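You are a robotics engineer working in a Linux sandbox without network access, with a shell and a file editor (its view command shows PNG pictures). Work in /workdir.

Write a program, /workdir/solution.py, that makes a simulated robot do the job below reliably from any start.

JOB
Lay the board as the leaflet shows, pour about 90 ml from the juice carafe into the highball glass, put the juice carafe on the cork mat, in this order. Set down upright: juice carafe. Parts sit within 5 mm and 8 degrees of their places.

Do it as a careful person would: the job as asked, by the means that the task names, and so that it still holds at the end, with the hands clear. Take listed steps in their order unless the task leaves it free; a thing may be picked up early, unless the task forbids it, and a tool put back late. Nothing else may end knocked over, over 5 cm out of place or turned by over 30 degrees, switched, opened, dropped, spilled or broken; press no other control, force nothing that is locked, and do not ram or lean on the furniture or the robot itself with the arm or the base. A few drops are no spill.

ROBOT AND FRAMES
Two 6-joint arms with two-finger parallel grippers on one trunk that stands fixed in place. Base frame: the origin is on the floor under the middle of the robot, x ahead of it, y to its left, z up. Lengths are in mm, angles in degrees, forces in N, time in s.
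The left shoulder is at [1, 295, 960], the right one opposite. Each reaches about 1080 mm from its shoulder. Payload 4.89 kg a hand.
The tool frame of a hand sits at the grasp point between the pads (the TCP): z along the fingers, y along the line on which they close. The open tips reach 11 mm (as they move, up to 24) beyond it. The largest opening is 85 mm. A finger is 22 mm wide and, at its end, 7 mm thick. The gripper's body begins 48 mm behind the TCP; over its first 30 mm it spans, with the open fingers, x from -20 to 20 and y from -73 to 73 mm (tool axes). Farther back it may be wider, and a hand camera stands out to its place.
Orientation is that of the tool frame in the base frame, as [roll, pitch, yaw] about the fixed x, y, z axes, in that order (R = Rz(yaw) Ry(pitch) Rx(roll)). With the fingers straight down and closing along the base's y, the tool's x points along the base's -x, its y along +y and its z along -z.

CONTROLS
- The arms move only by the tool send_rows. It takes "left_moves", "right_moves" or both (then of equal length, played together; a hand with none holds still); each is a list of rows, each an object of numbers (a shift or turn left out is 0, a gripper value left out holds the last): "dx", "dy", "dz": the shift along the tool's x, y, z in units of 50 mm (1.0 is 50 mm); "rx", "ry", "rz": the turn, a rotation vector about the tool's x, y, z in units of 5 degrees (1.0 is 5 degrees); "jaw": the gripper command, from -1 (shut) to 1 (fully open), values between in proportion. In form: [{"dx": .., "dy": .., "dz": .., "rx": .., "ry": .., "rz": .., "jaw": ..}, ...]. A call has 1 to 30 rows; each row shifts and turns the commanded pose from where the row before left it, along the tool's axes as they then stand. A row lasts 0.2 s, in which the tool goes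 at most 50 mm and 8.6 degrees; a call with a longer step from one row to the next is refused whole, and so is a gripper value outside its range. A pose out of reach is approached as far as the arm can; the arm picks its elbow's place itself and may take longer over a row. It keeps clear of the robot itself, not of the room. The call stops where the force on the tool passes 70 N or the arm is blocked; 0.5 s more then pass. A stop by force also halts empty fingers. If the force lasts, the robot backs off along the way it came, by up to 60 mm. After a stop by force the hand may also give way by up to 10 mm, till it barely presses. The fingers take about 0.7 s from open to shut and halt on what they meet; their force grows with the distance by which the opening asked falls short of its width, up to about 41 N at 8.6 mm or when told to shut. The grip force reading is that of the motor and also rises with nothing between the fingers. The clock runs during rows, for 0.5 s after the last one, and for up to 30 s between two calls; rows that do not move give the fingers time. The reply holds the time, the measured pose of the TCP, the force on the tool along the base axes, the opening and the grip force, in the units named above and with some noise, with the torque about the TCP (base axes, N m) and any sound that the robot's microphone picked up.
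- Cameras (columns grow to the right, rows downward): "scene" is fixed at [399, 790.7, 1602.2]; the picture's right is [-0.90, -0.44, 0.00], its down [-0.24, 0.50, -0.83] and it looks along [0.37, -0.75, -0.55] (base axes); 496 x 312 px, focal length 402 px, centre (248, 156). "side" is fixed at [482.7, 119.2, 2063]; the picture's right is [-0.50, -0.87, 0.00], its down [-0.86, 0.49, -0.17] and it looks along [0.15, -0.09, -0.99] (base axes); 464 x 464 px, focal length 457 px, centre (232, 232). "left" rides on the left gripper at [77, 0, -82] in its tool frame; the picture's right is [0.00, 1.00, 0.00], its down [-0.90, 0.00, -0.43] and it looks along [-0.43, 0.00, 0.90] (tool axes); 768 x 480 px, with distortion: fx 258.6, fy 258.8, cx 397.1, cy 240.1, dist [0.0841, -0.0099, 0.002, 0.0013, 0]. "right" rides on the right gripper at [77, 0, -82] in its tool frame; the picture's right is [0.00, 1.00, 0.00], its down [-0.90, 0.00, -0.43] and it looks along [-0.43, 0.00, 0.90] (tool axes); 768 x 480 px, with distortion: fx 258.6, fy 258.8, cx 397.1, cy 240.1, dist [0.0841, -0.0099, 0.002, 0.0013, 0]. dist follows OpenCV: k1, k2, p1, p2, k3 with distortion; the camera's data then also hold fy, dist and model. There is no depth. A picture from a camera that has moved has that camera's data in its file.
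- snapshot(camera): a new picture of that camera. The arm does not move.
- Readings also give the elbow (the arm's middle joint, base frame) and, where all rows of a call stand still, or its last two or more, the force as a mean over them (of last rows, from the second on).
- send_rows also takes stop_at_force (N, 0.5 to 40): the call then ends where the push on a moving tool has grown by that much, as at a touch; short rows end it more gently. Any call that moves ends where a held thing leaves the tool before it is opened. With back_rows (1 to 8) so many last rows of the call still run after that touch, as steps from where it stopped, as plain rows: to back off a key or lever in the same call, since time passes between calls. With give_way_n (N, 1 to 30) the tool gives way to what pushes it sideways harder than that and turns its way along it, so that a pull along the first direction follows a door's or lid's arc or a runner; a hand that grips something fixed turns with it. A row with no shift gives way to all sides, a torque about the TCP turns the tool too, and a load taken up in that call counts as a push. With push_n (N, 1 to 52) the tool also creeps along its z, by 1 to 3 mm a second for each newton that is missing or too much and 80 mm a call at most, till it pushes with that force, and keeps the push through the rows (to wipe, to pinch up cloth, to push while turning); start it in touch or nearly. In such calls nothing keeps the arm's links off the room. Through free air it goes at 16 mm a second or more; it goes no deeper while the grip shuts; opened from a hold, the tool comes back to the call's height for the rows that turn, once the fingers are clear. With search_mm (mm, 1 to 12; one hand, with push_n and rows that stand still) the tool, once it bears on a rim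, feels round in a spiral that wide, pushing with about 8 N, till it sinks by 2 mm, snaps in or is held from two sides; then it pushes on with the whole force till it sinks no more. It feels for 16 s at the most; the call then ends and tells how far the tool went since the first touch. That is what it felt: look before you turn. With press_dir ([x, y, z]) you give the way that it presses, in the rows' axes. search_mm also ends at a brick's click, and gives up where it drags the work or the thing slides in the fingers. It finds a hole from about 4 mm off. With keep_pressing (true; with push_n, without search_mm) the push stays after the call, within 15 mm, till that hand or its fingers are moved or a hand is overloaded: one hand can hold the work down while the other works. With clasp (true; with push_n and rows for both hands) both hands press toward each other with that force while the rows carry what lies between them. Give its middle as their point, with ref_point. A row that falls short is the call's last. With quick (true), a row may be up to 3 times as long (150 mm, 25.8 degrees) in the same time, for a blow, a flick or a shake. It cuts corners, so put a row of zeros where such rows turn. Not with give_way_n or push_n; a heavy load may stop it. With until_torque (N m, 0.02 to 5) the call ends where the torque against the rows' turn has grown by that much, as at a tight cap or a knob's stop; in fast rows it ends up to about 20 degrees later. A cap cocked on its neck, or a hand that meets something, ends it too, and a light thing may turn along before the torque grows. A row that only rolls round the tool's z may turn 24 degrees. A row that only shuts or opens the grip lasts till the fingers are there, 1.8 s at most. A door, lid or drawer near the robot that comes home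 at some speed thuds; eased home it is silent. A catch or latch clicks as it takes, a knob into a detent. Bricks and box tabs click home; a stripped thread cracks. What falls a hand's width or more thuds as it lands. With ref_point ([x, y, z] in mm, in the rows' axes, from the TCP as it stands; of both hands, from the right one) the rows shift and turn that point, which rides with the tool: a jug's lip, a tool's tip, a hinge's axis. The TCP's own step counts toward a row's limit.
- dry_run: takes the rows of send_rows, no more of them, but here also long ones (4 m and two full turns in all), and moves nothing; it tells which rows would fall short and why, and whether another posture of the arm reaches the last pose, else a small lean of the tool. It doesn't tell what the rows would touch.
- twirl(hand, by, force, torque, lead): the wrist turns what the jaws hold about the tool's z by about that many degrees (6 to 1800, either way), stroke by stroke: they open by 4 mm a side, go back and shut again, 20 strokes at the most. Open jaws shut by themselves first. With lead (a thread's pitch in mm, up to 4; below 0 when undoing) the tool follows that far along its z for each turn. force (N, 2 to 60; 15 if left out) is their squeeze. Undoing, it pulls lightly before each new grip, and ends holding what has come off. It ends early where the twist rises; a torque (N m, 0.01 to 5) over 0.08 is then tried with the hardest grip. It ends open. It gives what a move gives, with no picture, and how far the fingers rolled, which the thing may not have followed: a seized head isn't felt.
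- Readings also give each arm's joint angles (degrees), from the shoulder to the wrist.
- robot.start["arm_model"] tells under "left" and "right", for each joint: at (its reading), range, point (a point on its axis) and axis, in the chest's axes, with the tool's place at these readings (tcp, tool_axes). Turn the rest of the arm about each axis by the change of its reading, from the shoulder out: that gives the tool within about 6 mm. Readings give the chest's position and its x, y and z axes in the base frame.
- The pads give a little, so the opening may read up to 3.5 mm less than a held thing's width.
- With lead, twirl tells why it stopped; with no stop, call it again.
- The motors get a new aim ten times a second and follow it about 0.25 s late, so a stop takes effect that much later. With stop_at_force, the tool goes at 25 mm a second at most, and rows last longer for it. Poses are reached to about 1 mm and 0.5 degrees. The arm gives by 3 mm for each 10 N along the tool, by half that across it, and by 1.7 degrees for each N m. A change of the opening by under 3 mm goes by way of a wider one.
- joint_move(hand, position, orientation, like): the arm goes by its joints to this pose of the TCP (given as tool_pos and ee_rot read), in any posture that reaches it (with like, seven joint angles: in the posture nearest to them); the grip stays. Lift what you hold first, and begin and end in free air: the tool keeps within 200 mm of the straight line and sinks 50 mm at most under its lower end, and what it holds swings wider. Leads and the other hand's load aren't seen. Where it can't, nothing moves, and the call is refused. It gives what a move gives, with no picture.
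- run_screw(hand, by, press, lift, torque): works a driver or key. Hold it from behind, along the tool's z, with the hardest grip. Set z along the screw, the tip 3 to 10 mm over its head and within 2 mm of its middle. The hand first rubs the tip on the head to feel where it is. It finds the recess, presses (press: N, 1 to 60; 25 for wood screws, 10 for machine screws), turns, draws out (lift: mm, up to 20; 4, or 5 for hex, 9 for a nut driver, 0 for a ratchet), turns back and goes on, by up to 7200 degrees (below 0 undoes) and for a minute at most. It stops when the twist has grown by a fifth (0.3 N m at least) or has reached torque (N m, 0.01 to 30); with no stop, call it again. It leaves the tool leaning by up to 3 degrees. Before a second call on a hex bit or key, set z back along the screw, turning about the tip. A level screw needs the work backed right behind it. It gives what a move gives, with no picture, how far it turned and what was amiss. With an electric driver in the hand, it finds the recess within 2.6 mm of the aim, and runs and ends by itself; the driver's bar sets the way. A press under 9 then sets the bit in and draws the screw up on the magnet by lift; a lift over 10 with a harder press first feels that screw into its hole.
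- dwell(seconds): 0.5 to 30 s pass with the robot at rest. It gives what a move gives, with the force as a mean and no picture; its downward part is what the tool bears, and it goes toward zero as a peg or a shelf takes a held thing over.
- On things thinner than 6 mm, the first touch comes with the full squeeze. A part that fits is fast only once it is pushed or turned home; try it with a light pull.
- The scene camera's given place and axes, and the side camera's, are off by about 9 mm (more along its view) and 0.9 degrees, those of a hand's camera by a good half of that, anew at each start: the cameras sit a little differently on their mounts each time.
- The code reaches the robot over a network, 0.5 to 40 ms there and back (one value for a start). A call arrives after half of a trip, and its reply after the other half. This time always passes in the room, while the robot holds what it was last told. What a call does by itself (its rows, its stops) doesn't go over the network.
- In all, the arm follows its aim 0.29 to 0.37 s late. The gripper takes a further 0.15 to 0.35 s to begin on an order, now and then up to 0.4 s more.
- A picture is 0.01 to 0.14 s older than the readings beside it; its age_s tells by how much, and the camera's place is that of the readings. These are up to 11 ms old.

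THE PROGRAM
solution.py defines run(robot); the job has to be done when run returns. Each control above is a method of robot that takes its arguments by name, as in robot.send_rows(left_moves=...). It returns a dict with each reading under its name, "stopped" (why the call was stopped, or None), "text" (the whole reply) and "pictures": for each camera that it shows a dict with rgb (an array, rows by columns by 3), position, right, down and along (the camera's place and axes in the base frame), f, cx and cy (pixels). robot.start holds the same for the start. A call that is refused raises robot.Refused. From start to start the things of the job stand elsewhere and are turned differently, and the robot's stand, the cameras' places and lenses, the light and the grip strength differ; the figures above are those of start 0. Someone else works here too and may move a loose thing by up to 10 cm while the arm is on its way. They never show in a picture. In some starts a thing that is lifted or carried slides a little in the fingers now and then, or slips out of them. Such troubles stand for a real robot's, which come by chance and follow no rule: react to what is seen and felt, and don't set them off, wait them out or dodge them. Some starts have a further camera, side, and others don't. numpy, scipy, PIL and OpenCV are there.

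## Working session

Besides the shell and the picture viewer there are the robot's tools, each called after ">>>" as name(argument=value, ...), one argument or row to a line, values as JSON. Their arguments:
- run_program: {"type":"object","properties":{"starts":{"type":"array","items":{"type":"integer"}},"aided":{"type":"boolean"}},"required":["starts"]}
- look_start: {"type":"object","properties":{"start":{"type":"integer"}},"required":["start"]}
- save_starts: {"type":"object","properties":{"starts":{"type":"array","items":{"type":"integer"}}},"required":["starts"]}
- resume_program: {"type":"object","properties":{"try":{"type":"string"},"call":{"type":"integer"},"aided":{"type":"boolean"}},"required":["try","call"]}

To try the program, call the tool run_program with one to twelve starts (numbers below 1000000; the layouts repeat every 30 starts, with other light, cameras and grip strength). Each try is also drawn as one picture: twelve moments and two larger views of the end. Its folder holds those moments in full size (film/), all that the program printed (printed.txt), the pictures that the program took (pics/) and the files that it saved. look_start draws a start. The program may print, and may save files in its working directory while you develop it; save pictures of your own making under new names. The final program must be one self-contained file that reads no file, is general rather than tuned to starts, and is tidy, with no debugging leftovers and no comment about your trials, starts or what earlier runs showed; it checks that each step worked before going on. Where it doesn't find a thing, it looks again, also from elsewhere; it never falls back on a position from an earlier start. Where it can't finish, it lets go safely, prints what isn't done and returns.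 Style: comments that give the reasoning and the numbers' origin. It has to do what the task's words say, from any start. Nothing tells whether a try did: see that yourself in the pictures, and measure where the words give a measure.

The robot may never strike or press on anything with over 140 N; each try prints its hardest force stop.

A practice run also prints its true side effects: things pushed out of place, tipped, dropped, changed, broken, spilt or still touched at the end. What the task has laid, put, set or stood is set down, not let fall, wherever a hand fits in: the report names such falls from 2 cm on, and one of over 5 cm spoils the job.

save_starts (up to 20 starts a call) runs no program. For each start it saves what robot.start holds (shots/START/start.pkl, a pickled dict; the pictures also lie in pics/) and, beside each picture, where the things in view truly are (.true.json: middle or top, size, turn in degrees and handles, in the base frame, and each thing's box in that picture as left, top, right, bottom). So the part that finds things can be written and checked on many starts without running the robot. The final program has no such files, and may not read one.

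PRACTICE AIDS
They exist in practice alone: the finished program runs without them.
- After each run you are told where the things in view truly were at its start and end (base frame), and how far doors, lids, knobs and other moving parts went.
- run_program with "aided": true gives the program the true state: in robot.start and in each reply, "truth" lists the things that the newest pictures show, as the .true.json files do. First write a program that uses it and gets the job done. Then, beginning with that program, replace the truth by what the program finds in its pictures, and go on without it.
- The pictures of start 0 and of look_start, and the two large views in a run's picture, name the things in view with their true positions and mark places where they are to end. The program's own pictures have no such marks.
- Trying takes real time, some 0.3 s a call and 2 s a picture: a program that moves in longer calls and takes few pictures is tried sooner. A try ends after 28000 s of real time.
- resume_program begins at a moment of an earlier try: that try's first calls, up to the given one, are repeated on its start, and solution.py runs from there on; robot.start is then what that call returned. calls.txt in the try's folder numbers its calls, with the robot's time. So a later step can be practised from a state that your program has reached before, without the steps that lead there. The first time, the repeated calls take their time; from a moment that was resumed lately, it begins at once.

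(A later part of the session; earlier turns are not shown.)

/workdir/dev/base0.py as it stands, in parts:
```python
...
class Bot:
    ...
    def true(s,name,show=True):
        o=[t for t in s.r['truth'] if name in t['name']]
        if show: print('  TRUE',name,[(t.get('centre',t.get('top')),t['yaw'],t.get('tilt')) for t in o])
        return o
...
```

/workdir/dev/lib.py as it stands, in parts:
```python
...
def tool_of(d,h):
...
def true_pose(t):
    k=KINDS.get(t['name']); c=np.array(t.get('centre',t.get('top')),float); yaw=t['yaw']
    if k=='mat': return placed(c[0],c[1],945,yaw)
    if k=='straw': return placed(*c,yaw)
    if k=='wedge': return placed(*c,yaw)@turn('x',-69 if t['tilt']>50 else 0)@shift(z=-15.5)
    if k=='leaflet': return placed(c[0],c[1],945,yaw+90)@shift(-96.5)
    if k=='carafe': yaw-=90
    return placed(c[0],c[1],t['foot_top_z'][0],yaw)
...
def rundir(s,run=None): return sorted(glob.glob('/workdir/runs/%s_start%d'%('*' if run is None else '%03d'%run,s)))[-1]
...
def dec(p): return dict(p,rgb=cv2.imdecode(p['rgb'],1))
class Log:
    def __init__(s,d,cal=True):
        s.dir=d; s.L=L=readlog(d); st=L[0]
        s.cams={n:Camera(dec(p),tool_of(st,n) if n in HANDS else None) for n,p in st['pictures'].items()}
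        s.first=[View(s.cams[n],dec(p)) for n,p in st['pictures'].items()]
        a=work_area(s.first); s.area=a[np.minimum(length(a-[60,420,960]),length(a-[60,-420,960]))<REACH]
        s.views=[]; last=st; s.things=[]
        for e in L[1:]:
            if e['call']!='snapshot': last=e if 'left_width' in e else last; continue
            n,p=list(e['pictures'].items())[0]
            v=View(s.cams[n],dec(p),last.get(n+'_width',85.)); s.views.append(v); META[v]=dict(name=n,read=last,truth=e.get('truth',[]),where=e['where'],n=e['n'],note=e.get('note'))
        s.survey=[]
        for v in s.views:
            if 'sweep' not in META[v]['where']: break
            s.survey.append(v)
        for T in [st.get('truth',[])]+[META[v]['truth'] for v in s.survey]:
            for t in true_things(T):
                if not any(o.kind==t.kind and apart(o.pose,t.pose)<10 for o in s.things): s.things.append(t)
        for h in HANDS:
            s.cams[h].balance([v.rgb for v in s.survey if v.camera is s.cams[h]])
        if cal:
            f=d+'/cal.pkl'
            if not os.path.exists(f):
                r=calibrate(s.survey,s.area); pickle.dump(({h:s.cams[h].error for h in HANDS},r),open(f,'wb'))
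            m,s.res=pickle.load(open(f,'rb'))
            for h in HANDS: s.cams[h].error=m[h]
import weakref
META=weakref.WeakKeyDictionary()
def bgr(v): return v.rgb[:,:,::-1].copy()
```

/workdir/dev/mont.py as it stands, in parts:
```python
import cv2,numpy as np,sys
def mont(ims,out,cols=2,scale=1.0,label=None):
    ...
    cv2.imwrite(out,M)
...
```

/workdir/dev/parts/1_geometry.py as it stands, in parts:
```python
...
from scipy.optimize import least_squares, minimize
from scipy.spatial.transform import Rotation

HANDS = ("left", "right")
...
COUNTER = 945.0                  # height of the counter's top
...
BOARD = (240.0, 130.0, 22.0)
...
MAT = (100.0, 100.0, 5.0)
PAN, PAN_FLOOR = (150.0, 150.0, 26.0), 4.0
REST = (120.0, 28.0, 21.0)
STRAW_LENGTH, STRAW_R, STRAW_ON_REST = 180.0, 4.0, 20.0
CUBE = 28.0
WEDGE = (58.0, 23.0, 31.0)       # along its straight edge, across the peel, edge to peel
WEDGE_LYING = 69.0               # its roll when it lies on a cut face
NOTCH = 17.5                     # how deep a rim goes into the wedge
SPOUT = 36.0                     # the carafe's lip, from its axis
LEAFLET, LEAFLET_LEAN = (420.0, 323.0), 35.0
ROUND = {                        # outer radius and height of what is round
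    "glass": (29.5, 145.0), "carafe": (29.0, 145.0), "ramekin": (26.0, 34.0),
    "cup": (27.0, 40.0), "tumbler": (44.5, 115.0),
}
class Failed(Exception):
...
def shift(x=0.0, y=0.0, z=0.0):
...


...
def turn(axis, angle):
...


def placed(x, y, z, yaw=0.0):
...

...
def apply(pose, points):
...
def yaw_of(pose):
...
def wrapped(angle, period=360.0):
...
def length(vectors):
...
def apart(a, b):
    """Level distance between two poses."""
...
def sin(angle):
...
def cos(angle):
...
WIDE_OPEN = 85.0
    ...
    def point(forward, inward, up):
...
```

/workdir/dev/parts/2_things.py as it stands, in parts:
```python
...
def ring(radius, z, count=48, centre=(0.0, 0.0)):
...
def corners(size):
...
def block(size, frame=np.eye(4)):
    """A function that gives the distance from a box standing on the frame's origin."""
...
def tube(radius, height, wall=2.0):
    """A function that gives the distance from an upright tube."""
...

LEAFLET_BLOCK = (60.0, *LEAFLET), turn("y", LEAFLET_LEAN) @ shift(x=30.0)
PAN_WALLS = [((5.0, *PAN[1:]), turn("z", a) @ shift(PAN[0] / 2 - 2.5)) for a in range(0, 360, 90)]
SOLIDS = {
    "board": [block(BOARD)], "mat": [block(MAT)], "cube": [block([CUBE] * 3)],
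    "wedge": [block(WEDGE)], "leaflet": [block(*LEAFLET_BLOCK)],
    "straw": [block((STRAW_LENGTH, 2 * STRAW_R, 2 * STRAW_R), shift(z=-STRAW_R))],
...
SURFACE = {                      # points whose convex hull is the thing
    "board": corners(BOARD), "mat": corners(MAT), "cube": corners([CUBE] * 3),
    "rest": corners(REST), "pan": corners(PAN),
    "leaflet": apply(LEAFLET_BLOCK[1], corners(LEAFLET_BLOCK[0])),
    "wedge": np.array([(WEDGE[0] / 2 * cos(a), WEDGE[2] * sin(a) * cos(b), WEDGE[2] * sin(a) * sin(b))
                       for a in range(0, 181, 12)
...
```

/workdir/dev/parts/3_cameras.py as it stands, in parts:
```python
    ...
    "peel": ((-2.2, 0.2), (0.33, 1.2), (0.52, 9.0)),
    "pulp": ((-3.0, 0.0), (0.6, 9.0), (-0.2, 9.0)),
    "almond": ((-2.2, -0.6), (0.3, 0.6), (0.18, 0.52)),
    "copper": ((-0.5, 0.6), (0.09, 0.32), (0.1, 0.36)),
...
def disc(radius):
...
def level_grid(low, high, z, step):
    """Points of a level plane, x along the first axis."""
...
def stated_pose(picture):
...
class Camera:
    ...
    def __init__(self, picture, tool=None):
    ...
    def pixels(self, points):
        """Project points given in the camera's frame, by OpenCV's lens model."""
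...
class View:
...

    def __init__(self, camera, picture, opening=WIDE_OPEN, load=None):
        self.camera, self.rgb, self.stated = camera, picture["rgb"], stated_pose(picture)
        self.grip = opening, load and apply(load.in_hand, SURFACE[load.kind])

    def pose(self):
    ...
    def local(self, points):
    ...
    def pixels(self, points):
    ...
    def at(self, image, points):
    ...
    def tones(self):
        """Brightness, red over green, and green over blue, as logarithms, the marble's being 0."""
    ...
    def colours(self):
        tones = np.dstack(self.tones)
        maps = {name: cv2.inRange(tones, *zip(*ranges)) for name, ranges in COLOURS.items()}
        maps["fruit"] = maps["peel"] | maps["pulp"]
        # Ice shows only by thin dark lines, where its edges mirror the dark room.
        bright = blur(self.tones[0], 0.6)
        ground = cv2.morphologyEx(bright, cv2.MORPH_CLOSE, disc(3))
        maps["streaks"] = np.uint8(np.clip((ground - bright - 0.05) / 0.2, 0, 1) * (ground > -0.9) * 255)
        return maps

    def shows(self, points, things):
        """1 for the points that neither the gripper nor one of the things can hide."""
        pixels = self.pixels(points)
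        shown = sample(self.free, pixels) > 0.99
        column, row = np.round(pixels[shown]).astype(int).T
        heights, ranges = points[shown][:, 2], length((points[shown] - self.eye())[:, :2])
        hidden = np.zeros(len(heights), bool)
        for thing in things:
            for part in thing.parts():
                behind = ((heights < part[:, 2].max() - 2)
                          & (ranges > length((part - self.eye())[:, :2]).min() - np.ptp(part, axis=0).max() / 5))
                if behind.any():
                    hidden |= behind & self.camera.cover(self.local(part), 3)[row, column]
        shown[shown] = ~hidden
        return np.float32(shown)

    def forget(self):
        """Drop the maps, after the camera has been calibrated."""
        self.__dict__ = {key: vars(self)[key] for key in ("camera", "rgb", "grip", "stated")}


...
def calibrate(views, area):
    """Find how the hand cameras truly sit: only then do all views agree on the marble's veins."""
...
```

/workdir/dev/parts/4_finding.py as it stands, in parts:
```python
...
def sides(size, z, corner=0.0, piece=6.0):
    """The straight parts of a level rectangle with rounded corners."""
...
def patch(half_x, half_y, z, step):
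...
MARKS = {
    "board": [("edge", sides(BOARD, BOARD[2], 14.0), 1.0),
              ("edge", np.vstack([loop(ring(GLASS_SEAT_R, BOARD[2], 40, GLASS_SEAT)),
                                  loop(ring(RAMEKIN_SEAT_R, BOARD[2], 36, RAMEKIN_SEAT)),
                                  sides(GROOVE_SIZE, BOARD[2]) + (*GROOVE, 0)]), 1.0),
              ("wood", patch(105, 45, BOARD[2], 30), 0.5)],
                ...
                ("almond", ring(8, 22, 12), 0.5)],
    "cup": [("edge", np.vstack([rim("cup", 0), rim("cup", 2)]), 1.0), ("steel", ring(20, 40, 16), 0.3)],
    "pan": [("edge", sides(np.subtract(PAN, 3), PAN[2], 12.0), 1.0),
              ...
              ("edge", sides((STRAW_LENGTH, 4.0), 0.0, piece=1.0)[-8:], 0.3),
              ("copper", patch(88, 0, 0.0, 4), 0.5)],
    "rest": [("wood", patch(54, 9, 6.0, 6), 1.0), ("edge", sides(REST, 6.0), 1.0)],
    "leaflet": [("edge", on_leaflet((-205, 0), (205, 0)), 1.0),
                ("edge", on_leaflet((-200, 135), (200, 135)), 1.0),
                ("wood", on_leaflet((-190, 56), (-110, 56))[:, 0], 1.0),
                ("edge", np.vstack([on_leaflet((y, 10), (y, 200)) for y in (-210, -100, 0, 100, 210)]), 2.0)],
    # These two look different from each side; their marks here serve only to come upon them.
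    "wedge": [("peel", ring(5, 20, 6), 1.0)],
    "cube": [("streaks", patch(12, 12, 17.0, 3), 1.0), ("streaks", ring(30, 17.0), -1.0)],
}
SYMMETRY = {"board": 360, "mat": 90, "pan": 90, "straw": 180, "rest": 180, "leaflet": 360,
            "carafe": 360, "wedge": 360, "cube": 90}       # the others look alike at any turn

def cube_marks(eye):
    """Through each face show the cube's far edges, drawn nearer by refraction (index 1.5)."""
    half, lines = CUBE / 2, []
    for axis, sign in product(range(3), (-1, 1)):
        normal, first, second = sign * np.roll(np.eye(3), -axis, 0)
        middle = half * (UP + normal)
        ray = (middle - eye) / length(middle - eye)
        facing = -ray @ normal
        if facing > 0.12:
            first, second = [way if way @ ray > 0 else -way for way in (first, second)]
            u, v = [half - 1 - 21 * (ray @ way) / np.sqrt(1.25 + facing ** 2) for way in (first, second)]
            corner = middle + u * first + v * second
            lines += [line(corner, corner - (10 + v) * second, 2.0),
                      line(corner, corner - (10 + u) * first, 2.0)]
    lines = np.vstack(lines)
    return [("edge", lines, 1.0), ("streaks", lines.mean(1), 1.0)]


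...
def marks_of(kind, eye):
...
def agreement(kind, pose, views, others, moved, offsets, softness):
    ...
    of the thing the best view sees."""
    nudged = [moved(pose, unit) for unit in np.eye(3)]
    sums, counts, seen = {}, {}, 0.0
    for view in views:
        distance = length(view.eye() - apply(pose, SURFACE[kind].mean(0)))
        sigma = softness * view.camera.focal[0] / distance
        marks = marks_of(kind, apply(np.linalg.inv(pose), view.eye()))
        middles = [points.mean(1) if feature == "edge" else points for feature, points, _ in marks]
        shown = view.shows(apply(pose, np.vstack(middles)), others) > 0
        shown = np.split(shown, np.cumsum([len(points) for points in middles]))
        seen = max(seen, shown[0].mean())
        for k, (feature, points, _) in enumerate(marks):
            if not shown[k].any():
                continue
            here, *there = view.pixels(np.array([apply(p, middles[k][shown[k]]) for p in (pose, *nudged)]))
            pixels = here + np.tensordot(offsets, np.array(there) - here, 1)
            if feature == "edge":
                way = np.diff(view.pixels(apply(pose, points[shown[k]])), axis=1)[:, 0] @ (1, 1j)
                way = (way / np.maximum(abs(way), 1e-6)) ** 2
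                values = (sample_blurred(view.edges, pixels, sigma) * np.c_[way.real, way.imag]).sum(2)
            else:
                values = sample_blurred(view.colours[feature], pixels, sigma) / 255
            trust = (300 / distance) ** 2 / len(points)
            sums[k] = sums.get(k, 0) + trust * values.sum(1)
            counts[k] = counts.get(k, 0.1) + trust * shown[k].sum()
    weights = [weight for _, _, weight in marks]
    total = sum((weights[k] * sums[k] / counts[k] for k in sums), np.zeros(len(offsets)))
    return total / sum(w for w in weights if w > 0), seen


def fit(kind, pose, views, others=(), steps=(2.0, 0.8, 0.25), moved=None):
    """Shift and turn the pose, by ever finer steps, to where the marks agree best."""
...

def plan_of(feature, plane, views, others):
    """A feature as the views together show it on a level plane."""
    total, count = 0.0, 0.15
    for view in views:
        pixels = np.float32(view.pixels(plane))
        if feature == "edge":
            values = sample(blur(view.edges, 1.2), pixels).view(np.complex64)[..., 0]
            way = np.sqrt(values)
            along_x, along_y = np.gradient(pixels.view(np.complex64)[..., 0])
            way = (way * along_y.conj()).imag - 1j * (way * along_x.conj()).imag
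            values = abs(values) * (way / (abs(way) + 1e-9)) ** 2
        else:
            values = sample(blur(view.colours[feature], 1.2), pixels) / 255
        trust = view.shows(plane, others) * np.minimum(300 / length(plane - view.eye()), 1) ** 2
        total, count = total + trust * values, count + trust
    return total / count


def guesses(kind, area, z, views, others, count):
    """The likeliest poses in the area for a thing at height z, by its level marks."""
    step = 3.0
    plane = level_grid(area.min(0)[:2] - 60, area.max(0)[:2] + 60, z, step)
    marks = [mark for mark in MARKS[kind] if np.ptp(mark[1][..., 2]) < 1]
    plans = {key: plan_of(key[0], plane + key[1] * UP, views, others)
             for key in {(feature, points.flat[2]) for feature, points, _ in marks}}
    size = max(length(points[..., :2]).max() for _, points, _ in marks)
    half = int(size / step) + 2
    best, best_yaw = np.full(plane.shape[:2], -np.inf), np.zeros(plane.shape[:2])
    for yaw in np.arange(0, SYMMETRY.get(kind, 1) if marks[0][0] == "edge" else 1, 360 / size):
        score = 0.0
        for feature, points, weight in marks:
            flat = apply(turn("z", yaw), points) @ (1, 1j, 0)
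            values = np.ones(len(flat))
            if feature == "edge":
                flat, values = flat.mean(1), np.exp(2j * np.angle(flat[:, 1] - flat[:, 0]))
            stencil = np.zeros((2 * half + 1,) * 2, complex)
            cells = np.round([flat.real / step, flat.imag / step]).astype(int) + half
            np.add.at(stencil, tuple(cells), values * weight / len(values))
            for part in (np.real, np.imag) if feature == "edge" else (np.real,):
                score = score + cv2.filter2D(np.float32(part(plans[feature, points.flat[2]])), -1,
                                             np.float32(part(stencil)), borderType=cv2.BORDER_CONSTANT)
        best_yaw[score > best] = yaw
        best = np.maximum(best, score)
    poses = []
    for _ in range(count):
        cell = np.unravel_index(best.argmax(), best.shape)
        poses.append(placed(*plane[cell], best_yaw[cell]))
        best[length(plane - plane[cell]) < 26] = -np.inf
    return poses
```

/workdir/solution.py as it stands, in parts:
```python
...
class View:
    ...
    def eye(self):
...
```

```bash
cd /workdir; sed -i 's/(420.0, 323.0), 35.0/(420.0, 306.0), 30.0/' dev/parts/1_geometry.py; sed -i 's/shift(-96.5)/shift(-98.6)/' dev/lib.py
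python3 - <<'E'
p='/workdir/dev/parts/2_things.py'
s=open(p).read()
s=s.replace('''LEAFLET_BLOCK = (60.0, *LEAFLET), turn("y", LEAFLET_LEAN) @ shift(x=30.0)
''','''LEAFLET_BLOCKS = [((60.0, *LEAFLET), turn("y", LEAFLET_LEAN) @ shift(30.0)),
                  ((130.0, LEAFLET[0], 110.0), shift(130.0))]       # the sheet, and its prop
''').replace("[block(*LEAFLET_BLOCK)]","[block(*part) for part in LEAFLET_BLOCKS]").replace("apply(LEAFLET_BLOCK[1], corners(LEAFLET_BLOCK[0]))","np.vstack([apply(frame, corners(size)) for size, frame in LEAFLET_BLOCKS])")
open(p,'w').write(s)
p='/workdir/dev/parts/4_finding.py'
s=open(p).read()
s=s.replace("135), (200, 135)","143), (200, 143)").replace("(-190, 56), (-110, 56)","(-190, 64), (-110, 64)").replace("(-210, -100, 0, 100, 210)","(-210, -101, 0, 101, 210)")
s+='''

def ground(point, things):
    """The height of whatever a small thing would lie on at this point."""
    for thing in things:
        size, top = {"pan": (PAN, PAN_FLOOR), "board": (BOARD, BOARD[2]),
                     "mat": (MAT, MAT[2])}.get(thing.kind, ((0, 0), 0))
        if np.all(np.abs(apply(np.linalg.inv(thing.pose), point)[:2]) < np.array(size[:2]) / 2):
            return COUNTER + top
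    return COUNTER


def on_rim(vessel, yaw):
    """The wedge with its notch on a vessel's rim, on the side given by yaw."""
    radius, height = ROUND[vessel.kind]
    return placed(*vessel.pose[:3, 3], yaw) @ shift(radius - 1.5, 0, height - NOTCH)


def ways_to_lie(kind, guess, things):
    """The poses that a guess stands for: what its level marks cannot tell apart."""
    x, y, _ = spot = guess[:3, 3]
    z = ground(spot, things)
    if kind == "cube":
        return [placed(x, y, z, yaw) for yaw in (0, 30, 60)]
    if kind == "wedge":
        lying = turn("x", -WEDGE_LYING) @ shift(z=-20)
        return ([placed(x, y, z, yaw) for yaw in range(0, 180, 30)]
                + [shift(z=20 * cos(WEDGE_LYING)) @ placed(x, y, z, yaw) @ lying for yaw in range(0, 360, 30)]
                + [on_rim(thing, np.angle((spot - thing.pose[:3, 3]) @ (1, 1j, 0), True))
                   for thing in things if thing.kind in ("cup", "glass") and apart(guess, thing.pose) < 50])
    return [guess, guess @ turn("z", 180)] if kind == "board" else [guess]


def find(kind, area, views, others, count=4):
    """The best sightings of a kind of thing in the area, the best first."""
    z = COUNTER + STRAW_ON_REST * (kind == "straw")
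    sightings = []
    for guess in guesses(kind, area, z, views, others, count):
        rough = max((fit(kind, pose, views, others, (2.5,)) for pose in ways_to_lie(kind, guess, others)),
                    key=lambda sighting: sighting.score)
        sightings.append(fit(kind, rough.pose, views, others))
    return sorted(sightings, key=lambda sighting: -sighting.score)
'''
open(p,'w').write(s)
E
cat >> dev/lib.py <<'E'
def err(kind,pose,true):
    d=pose[:3,3]-true[:3,3]; a=wrapped(yaw_of(pose)-yaw_of(true),180 if kind=='wedge' and true[2,2]>.9 else SYMMETRY[kind]) if kind in SYMMETRY else 0
    return np.r_[d,a]
SURV=(60,61,62,63,64,65,66,67,71,73,76,81)
def pmap(f,xs):
    import multiprocessing as mp
    cv2.setNumThreads(0)
    with mp.get_context('fork').Pool(2,maxtasksperchild=1) as p: return p.map(f,xs,1)
E
cat > dev/t_find.py <<'E'
import os; os.environ['OPENBLAS_NUM_THREADS']='1'
exec(open('/workdir/dev/lib.py').read())
ORDER=['leaflet','carafe','glass','tumbler','board','pan','mat','ramekin','cup','wedge','straw','rest','cube']
K=sys.argv[1].split(','); SS=eval(sys.argv[2]) if len(sys.argv)>2 else SURV
def one(s):
    g=Log(rundir(s)); R={}
    for k in K:
        t0=time.time(); others=[t for t in g.things if ORDER.index(t.kind)<ORDER.index(k)]; T=[t for t in g.things if t.kind==k]
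        S=find(k,g.area,g.survey,others,10 if k=='cube' else 4); r=[]
        for t in T:
            m=[x for x in S if apart(x.pose,t.pose)<20]
            r.append((m[0].score,*err(k,m[0].pose,t.pose)) if m else (0,0,0,0,0))
        R[k]=(r,max([x.score for x in S if all(apart(x.pose,t.pose)>=20 for t in T)],default=0),time.time()-t0)
    return R
RR=pmap(one,SS)
for k in K:
    r=np.array([x for R in RR for x in R[k][0]]); print(k,'t%.1f'%np.mean([R[k][2] for R in RR]),'true',(100*r[:,0]).astype(int),'false',np.array([100*R[k][1] for R in RR]).astype(int),'rms',np.sqrt((r[:,1:]**2).mean(0)).round(1),'max',np.abs(r[:,1:]).max(0).round(1))
E
time python3 dev/t_find.py carafe,glass,tumbler,board,pan,mat,ramekin,cup,wedge,straw,cube
```

```text
carafe t2.7 true [58 57 59 58 57 54 50 55 58 52 54 55] false [39 39 36 37 43 36 38 36 42 40 37 41] rms [0.8 0.6 0.  2.5] max [1.2 1.  0.  6.8]
glass t1.5 true [63 49 67 58 58 58 43 55 54 61 64 57] false [33 32 35 33 31 35 29 31 33 30 28 33] rms [0.9 0.7 0.  0. ] max [1.6 1.2 0.  0. ]
tumbler t0.6 true [46 48 47 42 45 44 44 50 43 42 45 43] false [19 16 17 19 18 23 20 19 18 17 35 22] rms [1.2 1.1 0.  0. ] max [2.  1.8 0.  0. ]
board t8.5 true [68 71 68 71 69 70 70 69 69 69 67 69] false [42 43 41 43 43 43 42 44 43 42 38 45] rms [1.  1.2 0.  0.4] max [1.5 2.1 0.  0.5]
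pan t2.3 true [58 56 57 61 59 59 58 59 57 52 57 55] false [ 0  0  0  0  0  0  0  0  0 40 21  0] rms [1.9 1.7 0.  0.2] max [3.8 3.8 0.  0.5]
mat t2.4 true [84 83 83 83 83 83 83 84 82 85 81 83] false [0 0 0 0 0 0 0 0 0 0 0 0] rms [0.9 0.9 0.  0.1] max [1.7 1.8 0.  0.2]
ramekin t2.1 true [78 78 73 72 75 73 75 71 72 73 72 74] false [25 26 28 24 24 24 30 32 23 25 25 28] rms [1.  0.9 0.  0. ] max [2.5 1.6 0.  0. ]
cup t1.6 true [37 38 56 40 53 39 51 41 52 54 36 35] false [33 34 30 31 31 32 30 33 32 33 33 31] rms [1.3 1.5 0.  0. ] max [2.  2.8 0.  0. ]
wedge t5.9 true [68 66 48 70 35 69 14 67 62 53 67 67] false [16 13 28 15 16 16 17 13 15 14  6  0] rms [1.6 3.8 0.3 2.2] max [ 3.3 10.6  0.5  7.2]
straw t3.9 true [51 43 53 49 50 45 50 53 49 46 55 47] false [43 33 39 33 30 36 36 42 31 38 38 40] rms [1.2 1.3 0.  0.5] max [2.5 2.5 0.  1. ]
cube t2.7 true [30 34 38 33 21 31  0 23 31 29  0 25 28 32 30 38 35 20 37 36 33 31 34 33 25 26 21 27  0 36 36  0 30 28 31 35 26 32 23 23 38 28 26 26  0 36 20 32] false [25 10 10  9 21 54 11  9 13 11 24 10] rms [1.5 1.5 0.  5.3] max [ 3.5  3.8  0.  31.3]
real	3m29.551s
user	6m47.703s
sys	0m3.236s
```

```bash
cd /workdir; cat > /tmp/which.py <<'E'
import os; os.environ['OPENBLAS_NUM_THREADS']='1'
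exec(open('/workdir/dev/lib.py').read())
def one(s):
    g=Log(rundir(s)); out=''
    for mode in (0,1):
        if mode:
            for h in HANDS: g.cams[h].on_tool[:3,3]=77,0,-82
            D={h:[] for h in HANDS}
            for v in g.survey:
                n=META[v]['name']; new=tool_of(META[v]['read'],n)@v.camera.on_tool; D[n].append(v.stated[:3,3]-new[:3,3]); v.stated=new
            g.res=calibrate(g.survey,g.area); out+='   stated-tool %s sd %s | %s sd %s\n'%tuple(f(D[h],0).round(1) for h in HANDS for f in (np.mean,np.std))
        out+='%d mode %d res %.2f '%(s,mode,g.res)
        for h in HANDS:
            E=[]
            for t in g.things:
                if t.kind in('glass','carafe','ramekin','board','mat','tumbler','cup'):
                    x=fit(t.kind,t.pose,[v for v in g.survey if v.camera is g.cams[h] and length(v.eye()-t.pose[:3,3])<520],[o for o in g.things if o is not t],(.8,.25))
                    if x.seen>.9: E.append(err(t.kind,x.pose,t.pose)[:2])
            if E: out+='%s n%d %s sd %s '%(h,len(E),np.mean(E,0).round(1),np.std(E,0).round(1))
        out+='\n'
    return out
print(''.join(pmap(one,(60,61,62,65,73,81))))
E
python3 /tmp/which.py
```

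```text
60 mode 0 res 0.23 left n3 [-0.8  1.6] sd [0.4 0.4] right n5 [-1.   0.8] sd [0.3 0.2] 
   stated-tool [-0.7  1.9 -0.8] sd [0.2 0.2 0.1] | [-0.3  0.9 -1.4] sd [0.3 0.1 0.2]
60 mode 1 res 0.21 left n4 [ 0.1 -0.1] sd [0.6 0.3] right n5 [-0.2 -0.3] sd [0.3 0.3] 
61 mode 0 res 0.26 left n3 [-0.8 -0.4] sd [0.4 0.3] right n6 [-0.6 -0.9] sd [0.4 0.5] 
   stated-tool [-1.2  0.2 -0.8] sd [0.2 0.3 0.1] | [-0.5 -0.1 -1.1] sd [0.2 0.2 0.1]
61 mode 1 res 0.21 left n3 [ 0.  -0.2] sd [0.4 0.1] right n6 [-0.  -0.3] sd [0.2 0.6] 
62 mode 0 res 0.20 left n4 [-2.   0.7] sd [0.3 0.2] right n6 [-1.   0.3] sd [0.4 0.9] 
   stated-tool [-1.8  0.2 -1. ] sd [0.2 0.2 0.2] | [-0.8  0.  -1.4] sd [0.2 0.2 0.1]
62 mode 1 res 0.22 left n4 [ 0.1 -0.1] sd [0.3 0.1] right n6 [-0.   0.4] sd [0.4 1. ] 
65 mode 0 res 0.23 left n5 [-0.1  1.8] sd [0.6 0.4] right n4 [-0.4  0.8] sd [0.2 0.3] 
   stated-tool [ 0.3  1.8 -0.8] sd [0.3 0.3 0.1] | [ 0.1  0.8 -1.3] sd [0.2 0.2 0.1]
65 mode 1 res 0.22 left n5 [ 0.4 -0. ] sd [0.5 0.4] right n4 [ 0.  -0.1] sd [0.2 0.4] 
73 mode 0 res 0.23 left n6 [ 0.5 -0.9] sd [0.8 0.6] right n3 [ 0.2 -0.9] sd [0.2 0.3] 
   stated-tool [ 1.4 -0.7 -0.8] sd [0.3 0.2 0.2] | [ 0.7 -0.3 -1.1] sd [0.2 0.2 0.1]
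73 mode 1 res 0.24 left n6 [-0.3  0.2] sd [0.5 0.6] right n3 [-0.2  0.1] sd [0.2 0.4] 
81 mode 0 res 0.28 left n3 [-0.4  1.9] sd [0.3 0.6] right n6 [-0.3  1. ] sd [0.3 0.6] 
   stated-tool [-0.9  1.3 -0.7] sd [0.2 0.3 0.2] | [-0.5  0.6 -1.3] sd [0.1 0.1 0.2]
81 mode 1 res 0.23 left n3 [0.1 0. ] sd [0.3 0.4] right n6 [-0.3 -0.2] sd [0.4 0.6] 
```

```bash
cd /workdir
python3 - <<'E'
p='dev/parts/3_cameras.py'
s=open(p).read()
s=s.replace('''    def __init__(self, camera, picture, opening=WIDE_OPEN, load=None):
        self.camera, self.rgb, self.stated = camera, picture["rgb"], stated_pose(picture)
''','''    def __init__(self, camera, picture, tool=None, opening=WIDE_OPEN, load=None):
        self.camera, self.rgb = camera, picture["rgb"]
        # A hand camera's stated place strays by some 2 mm from the tool's measured pose.
        self.stated = stated_pose(picture) if tool is None else tool @ camera.on_tool
''')
open(p,'w').write(s)
p='dev/lib.py'
s=open(p).read()
s=s.replace("dec(p),last.get(n+'_width',85.))","dec(p),tool_of(last,n) if n in HANDS else None,last.get(n+'_width',85.))")
s+='''
def overlay(v,kind,poses,size=240,mm=110):
    c=apply(poses[0],SURFACE[kind].mean(0)); px=v.pixels(c); k=size/mm*length(v.eye()-c)/258*(v.local(c)[2]/length(v.eye()-c))
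    im=cv2.warpAffine(np.uint8(np.clip(bgr(v)/np.exp(v.camera.white[::-1])*190,0,255)),np.array([[k,0,size/2-k*px[0]],[0,k,size/2-k*px[1]]]),(size,size),flags=cv2.INTER_CUBIC)
    for P,col in zip(poses,((0,200,0),(255,0,0),(0,0,255))):
        for f,pts,_ in marks_of(kind,apply(np.linalg.inv(P),v.eye())):
            if f=='edge':
                for q in (v.pixels(apply(P,pts.mean(1)))-px)*k+size/2: cv2.circle(im,tuple(q.round().astype(int).tolist()),1,col,-1)
    return im
def nearest(views,kind,pose,n=2):
    S=apply(pose,SURFACE[kind]); return sorted([v for v in views if v.at(v.free,S).mean()>.6],key=lambda v:length(v.eye()-S.mean(0)))[:n]
'''
open(p,'w').write(s)
p='dev/t_find.py'
s=open(p).read()
s=s.replace("g=Log(rundir(s)); R={}","g=Log(rundir(s)); R={'ims':[]}")
s=s.replace("        R[k]=(r,","""            if not m or length(r[-1][1:3])>2.5 or abs(r[-1][4])>8: R['ims']+=[(overlay(v,k,[t.pose]+[x.pose for x in m[:1]],mm=3*length(SURFACE[k]).max()),f'{s} {k} miss') for v in nearest(g.survey,k,t.pose)]
        F=[x for x in S if all(apart(x.pose,t.pose)>=20 for t in T)]
        if F and F[0].score>.8*min([x[0] for x in r if x[0]],default=0): R['ims']+=[(overlay(v,k,[F[0].pose],mm=3*length(SURFACE[k]).max()),f'{s} {k} false') for v in nearest(g.survey,k,F[0].pose,1)]
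        R[k]=(r,""")
s+="I=[x for R in RR for x in R['ims']][:24]\nif I: mont([a for a,_ in I],'/workdir/v/a.png',6,1,[a for _,a in I])\n"
open(p,'w').write(s)
E
rm runs/*/cal.pkl; time python3 dev/t_find.py wedge,cube
```

```text
wedge t6.6 true [68 66 49 70 37 69  0 66 64 55 71 68] false [16 13 14 12 20  7 36 13 22 11  8  9] rms [1.1 0.7 0.3 3. ] max [3.3 1.2 0.5 9.8]
cube t2.6 true [30 38 38 32 17 32  0 23 31 29  0 26 27 33 31 39 35 21 37 37 33 29 34 33 25 26 21 26  0 37 36  0 30 28 31 35 26 29 23 24 38 31 28 29 23 36 20 32] false [17 11 12  9 16 54 11 11 10 12 23 20] rms [0.7 0.5 0.  4.8] max [ 3.2  2.4  0.  26.2]
real	1m45.728s
user	3m14.142s
sys	0m7.858s
```

View /workdir/v/a.png

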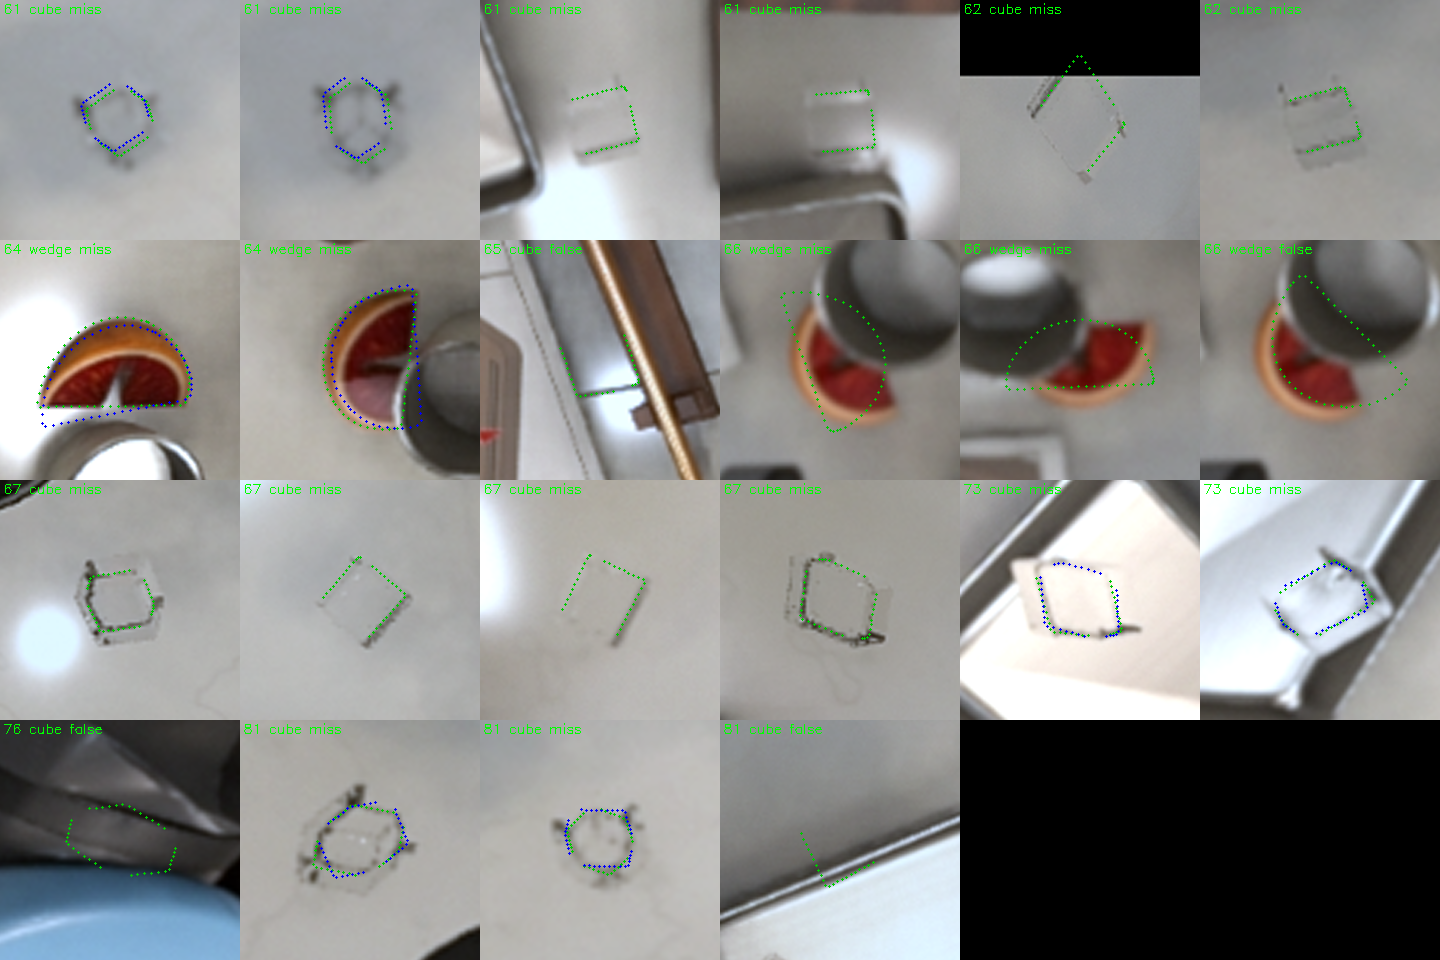

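```bash
cd /workdir; python3 - <<'E'
p='dev/parts/2_things.py'
s=open(p).read()
a=s.index("LEAFLET_BLOCKS = [")
s=s[:a]+'''BLOCKS = {                       # what is made of boxes: the size and the frame of each
    "board": [(BOARD, shift())], "mat": [(MAT, shift())], "cube": [([CUBE] * 3, shift())],
    "rest": [((*REST[:2], 8.0), shift())] + [((12.0, *REST[1:]), shift(x)) for x in (-50, 50)],
    "pan": [((5.0, *PAN[1:]), turn("z", a) @ shift(PAN[0] / 2 - 2.5)) for a in range(0, 360, 90)],
    "leaflet": [((60.0, *LEAFLET), turn("y", LEAFLET_LEAN) @ shift(30.0)),
                ((130.0, LEAFLET[0], 110.0), shift(130.0))],
}
PARTS = {                        # the convex pieces of each thing, as points on their surface
    "wedge": [np.array([(WEDGE[0] / 2 * cos(a), WEDGE[2] * sin(a) * cos(b), WEDGE[2] * sin(a) * sin(b))
                        for a in range(0, 181, 12)
                        for b in np.linspace(WEDGE_LYING, 180 - WEDGE_LYING, 4)])],
    "straw": [np.vstack([ring(STRAW_R, x, 6)[:, ::-1]
                         for x in np.linspace(-0.5, 0.5, 11) * STRAW_LENGTH])],
    **{kind: [np.vstack([ring(radius, z, 16) for z in np.linspace(0, height, 2 + int(height // 30))])]
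       for kind, (radius, height) in ROUND.items()},
    **{kind: [apply(frame, corners(size)) for size, frame in boxes] for kind, boxes in BLOCKS.items()},
}
SURFACE = {kind: np.vstack(parts) for kind, parts in PARTS.items()}
FACES = {kind: [np.unique(ConvexHull(part).equations.round(4), axis=0) for part in parts]
         for kind, parts in PARTS.items()}
SOLIDS = {
    "wedge": [block(WEDGE)],
    "straw": [block((STRAW_LENGTH, 2 * STRAW_R, 2 * STRAW_R), shift(z=-STRAW_R))],
    **{kind: [tube(*size)] for kind, size in ROUND.items()},
    **{kind: [block(*box) for box in boxes] for kind, boxes in BLOCKS.items()},
}


class Thing:
    """A thing as last seen; while it is held, in_hand is its pose in the tool frame."""

    def __init__(self, kind, pose, in_hand=None):
        self.kind, self.pose, self.in_hand = kind, pose, in_hand

    def surface(self):
        return apply(self.pose, SURFACE[self.kind])

    def local(self, points):
        return apply(np.linalg.inv(self.pose), points)

    def distance(self, points):
        return np.min([solid(self.local(points)) for solid in SOLIDS[self.kind]], 0)

    def hides(self, points, eye, beyond=0.0):
        """Whether it is in the line from the eye to each point, or within that much beyond."""
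        eye, hidden = self.local(eye), np.zeros(len(points), bool)
        far = length(self.local(points) - eye)
        ways = (self.local(points) - eye) / far[:, None]
        for part, faces in zip(PARTS[self.kind], FACES[self.kind]):
            middle = part.mean(0) - eye
            close = middle @ middle - (ways @ middle) ** 2 < (length(part - part.mean(0)).max() + 4) ** 2
            closing = ways[close] @ faces[:, :3].T + 1e-9
            at = (2.0 - faces[:, :3] @ eye - faces[:, 3]) / closing      # each face, 2 mm farther out
            enters = np.where(closing < 0, at, 0).max(1)
            leaves = np.where(closing > 0, at, np.inf).min(1)
            hidden[close] |= enters < np.minimum(leaves, far[close] + beyond)
        return hidden
'''
open(p,'w').write(s)
p='dev/parts/1_geometry.py'
s=open(p).read()
s=s.replace("from scipy.spatial.transform","from scipy.spatial import ConvexHull\nfrom scipy.spatial.transform")
open(p,'w').write(s)
p='dev/parts/3_cameras.py'
s=open(p).read()
a=s.index("    def shows("); b=s.index("    def forget")
s=s[:a]+'''    def shows(self, points, things, beyond=0.0):
        """Which of the points neither the gripper nor one of the things hides."""
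        shown = self.at(self.free, points) > 0.99
        for thing in things:
            shown[shown] = ~thing.hides(points[shown], self.eye(), beyond)
        return shown

'''+s[b:]
s=s.replace("np.clip((ground - bright - 0.05) / 0.2, 0, 1)","np.clip((ground - bright - 0.035) / 0.12, 0, 1)")
open(p,'w').write(s)
p='dev/parts/4_finding.py'
s=open(p).read()
s=s.replace("others) > 0\n","others, SEE_THROUGH.get(kind, 0.0))\n")
s=s.replace("def plan_of(feature, plane, views, others):","def plan_of(feature, plane, views, others, beyond):")
s=s.replace("""        trust = view.shows(plane, others) * np.minimum(300 / length(plane - view.eye()), 1) ** 2
""","""        coarse = plane[::2, ::2]
        trust = view.shows(coarse, others, beyond) * np.minimum(350 / length(coarse - view.eye()), 1) ** 2
        trust = cv2.erode(np.kron(trust, np.ones((2, 2)))[:len(plane), :plane.shape[1]], disc(1))
""")
s=s.replace("views, others)\n             for key","views, others, SEE_THROUGH.get(kind, 0.0))\n             for key")
s=s.replace("\n\ndef cube_marks","SEE_THROUGH = {\"cube\": 200.0}     # things this far behind the ice would be taken for its lines\n\n\ndef cube_marks")
s=s.replace("""    step = 3.0
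    plane = level_grid(area.min(0)[:2] - 60, area.max(0)[:2] + 60, z, step)
    marks = [mark for mark in MARKS[kind] if np.ptp(mark[1][..., 2]) < 1]
""","""    marks = [mark for mark in MARKS[kind] if np.ptp(mark[1][..., 2]) < 1]
    size = max(length(points[..., :2]).max() for _, points, _ in marks)
    step = max(3.0, size / 30)
    plane = level_grid(area.min(0)[:2] - size, area.max(0)[:2] + size, z, step)
""").replace("    size = max(length(points[..., :2]).max() for _, points, _ in marks)\n    half","    half").replace("360 / size","110 * step / size")
s=s.replace("    poses = []\n    for _ in range(count):","""    outline = ConvexHull(area[:, :2]).equations
    best[(plane[..., :2] @ outline[:, :2].T + outline[:, 2]).max(2) > 10] = -np.inf
    poses = []
    for _ in range(count):""")
s=s.replace("ring(30, 17.0), -1.0","ring(30, 17.0), -1.5").replace('("steel", ring(20, 40, 16), 0.3)','("steel", ring(20, 40, 16), 0.1)')
s=s.replace('''("copper", patch(88, 0, 0.0, 4), 0.5)]''','''("copper", patch(88, 0, 0.0, 4), 0.5), ("copper", ring(88, 0.0, 2), 0.15),
              ("copper", ring(92, 0.0, 2), -0.15)]''')
s=s.replace("counts.get(k, 0.1)","counts.get(k, 0.25)")
open(p,'w').write(s)
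p='dev/lib.py'
s=open(p).read()
s=s.replace("""        if cal:
""","""        s.flip=False
        if cal:
""").replace("""            for h in HANDS: s.cams[h].error=m[h]
""","""            for h in HANDS: s.cams[h].error=m[h]
            for t in s.things:
                if t.kind=='wedge' and t.pose[2,2]<.9:
                    c=apply(t.pose,(0,0,15.5)); alt=shift(*c)@turn('z',180)@shift(*-c)@t.pose
                    if fit('wedge',alt,s.survey,(),(.3,)).score>fit('wedge',t.pose,s.survey,(),(.3,)).score: t.pose=alt; s.flip=True
""")
open(p,'w').write(s)
E
sed -i "s/10 if k=='cube'/16 if k=='cube'/" dev/t_find.py;  time python3 dev/t_find.py leaflet,cup,wedge,straw,rest,pan,cube
```

```text
leaflet t3.2 true [51 50 51 50 49 49 49 53 48 47 49 53] false [35 37 36 32 35 37 37 36 35 35 39 36] rms [1.3 1.  0.  0.5] max [2.7 1.7 0.  1.1]
cup t1.6 true [35 35 48 37 46 35 44 37 46 48 30 33] false [25 30 24 26 23 27 26 26 26 25 25 23] rms [0.6 0.7 0.  0. ] max [1.2 1.4 0.  0. ]
wedge t6.2 true [64 62 44 66 32 63 32 61 57 49 65 63] false [16 13 14 11 18  7 14 13 14 13 14  1] rms [2.1 1.5 0.3 8.9] max [ 6.9  4.7  0.5 30.6]
straw t5.4 true [49 43 51 46 46 44 50 49 46 45 52 45] false [38 31 35 34 33 33 35 36 34 31 38 35] rms [1.2 0.6 0.  0.4] max [1.9 1.  0.  0.7]
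rest t2.0 true [ 0  0 15  0  0  0  0  0  0  0  0  0] false [15 12 17 26 25 26 14 18 21 22 20 21] rms [ 2.9  4.4  0.  10.8] max [10.1 15.2  0.  37.5]
pan t2.3 true [53 54 57 59 55 54 57 58 55 48 52 52] false [ 0  0 25  0  0 36  0  0  0 31 44 22] rms [1.2 1.9 0.  0.1] max [2.3 2.6 0.  0.3]
cube t4.4 true [35 37 40 34 20 37 19 29 36 23 22 30 25 36 35 43 39 25 41 40 38 33 38 37 32 33 27 30 30 40 40 33 36 32 35 40 32 34 27 27 41 35 32 30 28 40 24 36] false [14 14 11 14 14 14 19 14 15 16  9 17] rms [0.7 0.5 0.  6.1] max [ 1.9  1.3  0.  26.2]
real	2m34.353s
user	5m1.898s
sys	0m2.362s
```

View /workdir/v/a.png

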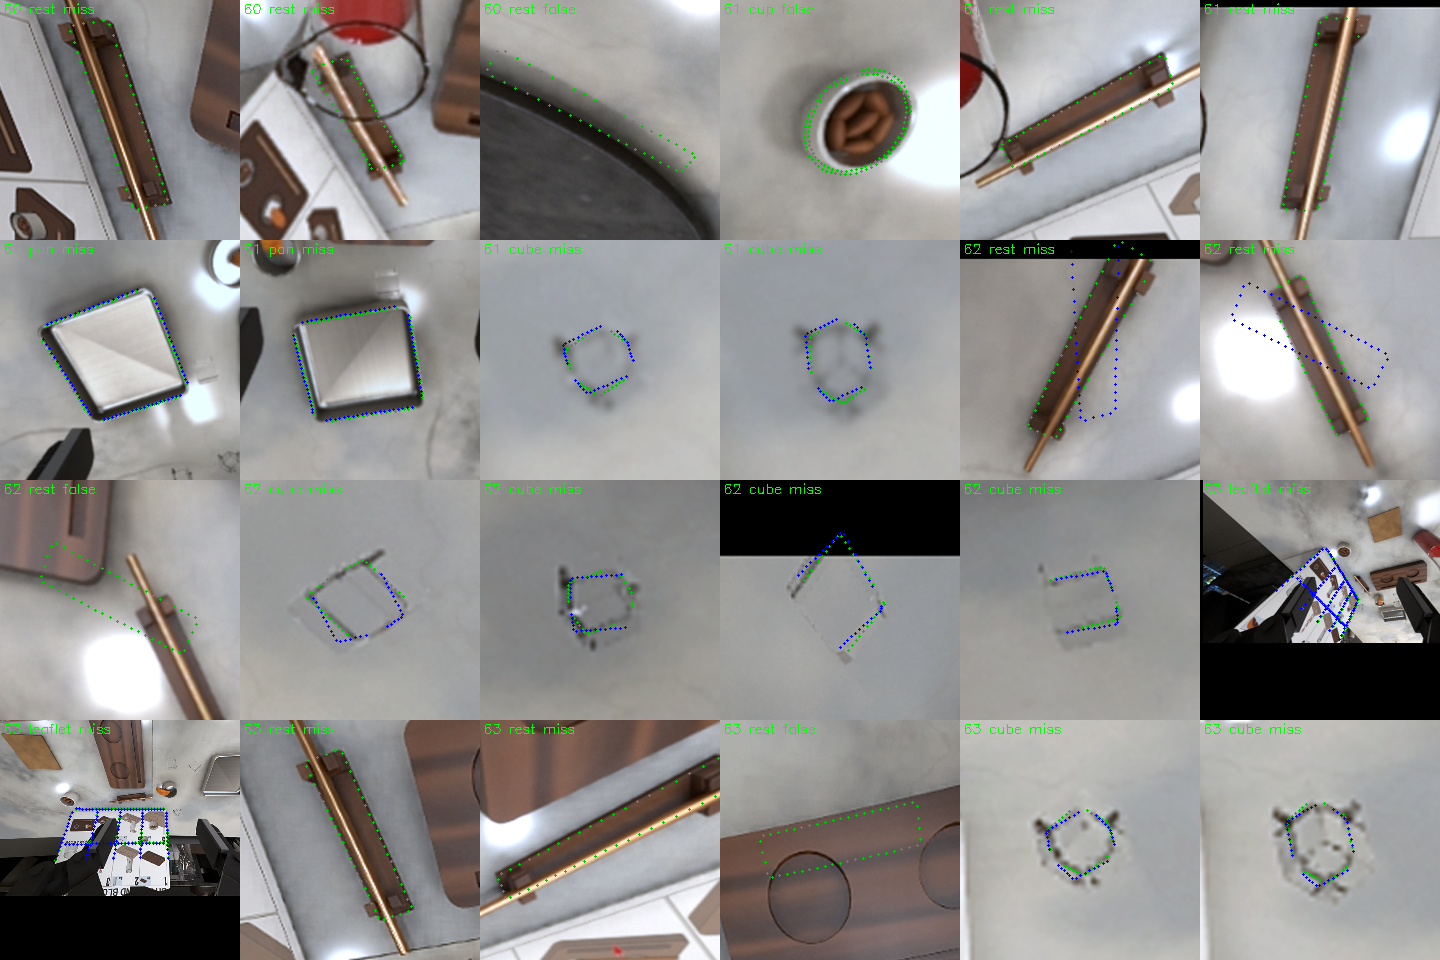

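```bash
cd /workdir; python3 - <<'E'
p='dev/parts/3_cameras.py'
s=open(p).read()
s=s.replace('''    "pulp": ((-3.0, 0.0), (0.6, 9.0), (-0.2, 9.0)),\n''','')
s=s.replace('''maps["peel"] | maps["pulp"]''','''255 * np.uint8(tones[..., 1] + tones[..., 2] > 0.58)     # peel, pith or pulp''')
open(p,'w').write(s)
p='dev/parts/4_finding.py'
s=open(p).read()
s=s.replace('''[("wood", patch(54, 9, 6.0, 6), 1.0), ("edge", sides(REST, 6.0), 1.0)]''','''[("edge", sides((REST[0], 24.0), 6.0), 1.0), ("wood", patch(54, 9, 6.0, 6), 1.0)]''')
s=s.replace('''    return sorted(sightings, key''','''    if kind in ("cup", "rest"):     # the ramekin's rim and the board's edge look much like these
        sightings = [s for s in sightings if ground(s.pose[:3, 3], others) == COUNTER
                     and all(apart(s.pose, t.pose) > 40 for t in others if t.kind in ROUND)]
    return sorted(sightings, key''')
s=s.replace('''        rough = max((fit(kind, pose, views, others, (2.5,)) for pose in ways_to_lie(kind, guess, others)),
                    key=lambda sighting: sighting.score)
        sightings.append(fit(kind, rough.pose, views, others))
''','''        rough = best_first(fit(kind, pose, views, others, (2.5,)) for pose in ways_to_lie(kind, guess, others))
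        sightings += best_first(fit(kind, s.pose, views, others) for s in rough[:1 + len(rough) // 3])[:1]
''').replace("sorted(sightings, key=lambda sighting: -sighting.score)","best_first(sightings)")
s=s.replace("def find(","def best_first(sightings):\n    return sorted(sightings, key=lambda sighting: -sighting.score)\n\n\ndef find(")
open(p,'w').write(s)
E
sed -i "s/16 if k=='cube' else 4/16 if k=='cube' else 2 if k=='wedge' else 6/; s/length(r\[-1\]\[1:3\])>2.5 or abs(r\[-1\]\[4\])>8/length(r[-1][1:3])>2.5 or abs(r[-1][4])>8 or (k=='wedge' and r[-1][0]<.5)/" dev/t_find.py;  time python3 dev/t_find.py wedge,rest '(62,64,66,71,73,60)'
```

```text
wedge t5.8 true [62 46 34 72 65 66] false [0 0 0 0 0 0] rms [0.5 0.7 0.4 1.2] max [1.  1.2 0.5 2.7]
rest t3.4 true [67 63 62 66 63 65] false [51 43 44 44 45 47] rms [3.9 1.  0.  0.3] max [4.9 1.7 0.  0.7]
real	0m30.971s
user	0m58.568s
sys	0m1.160s
```

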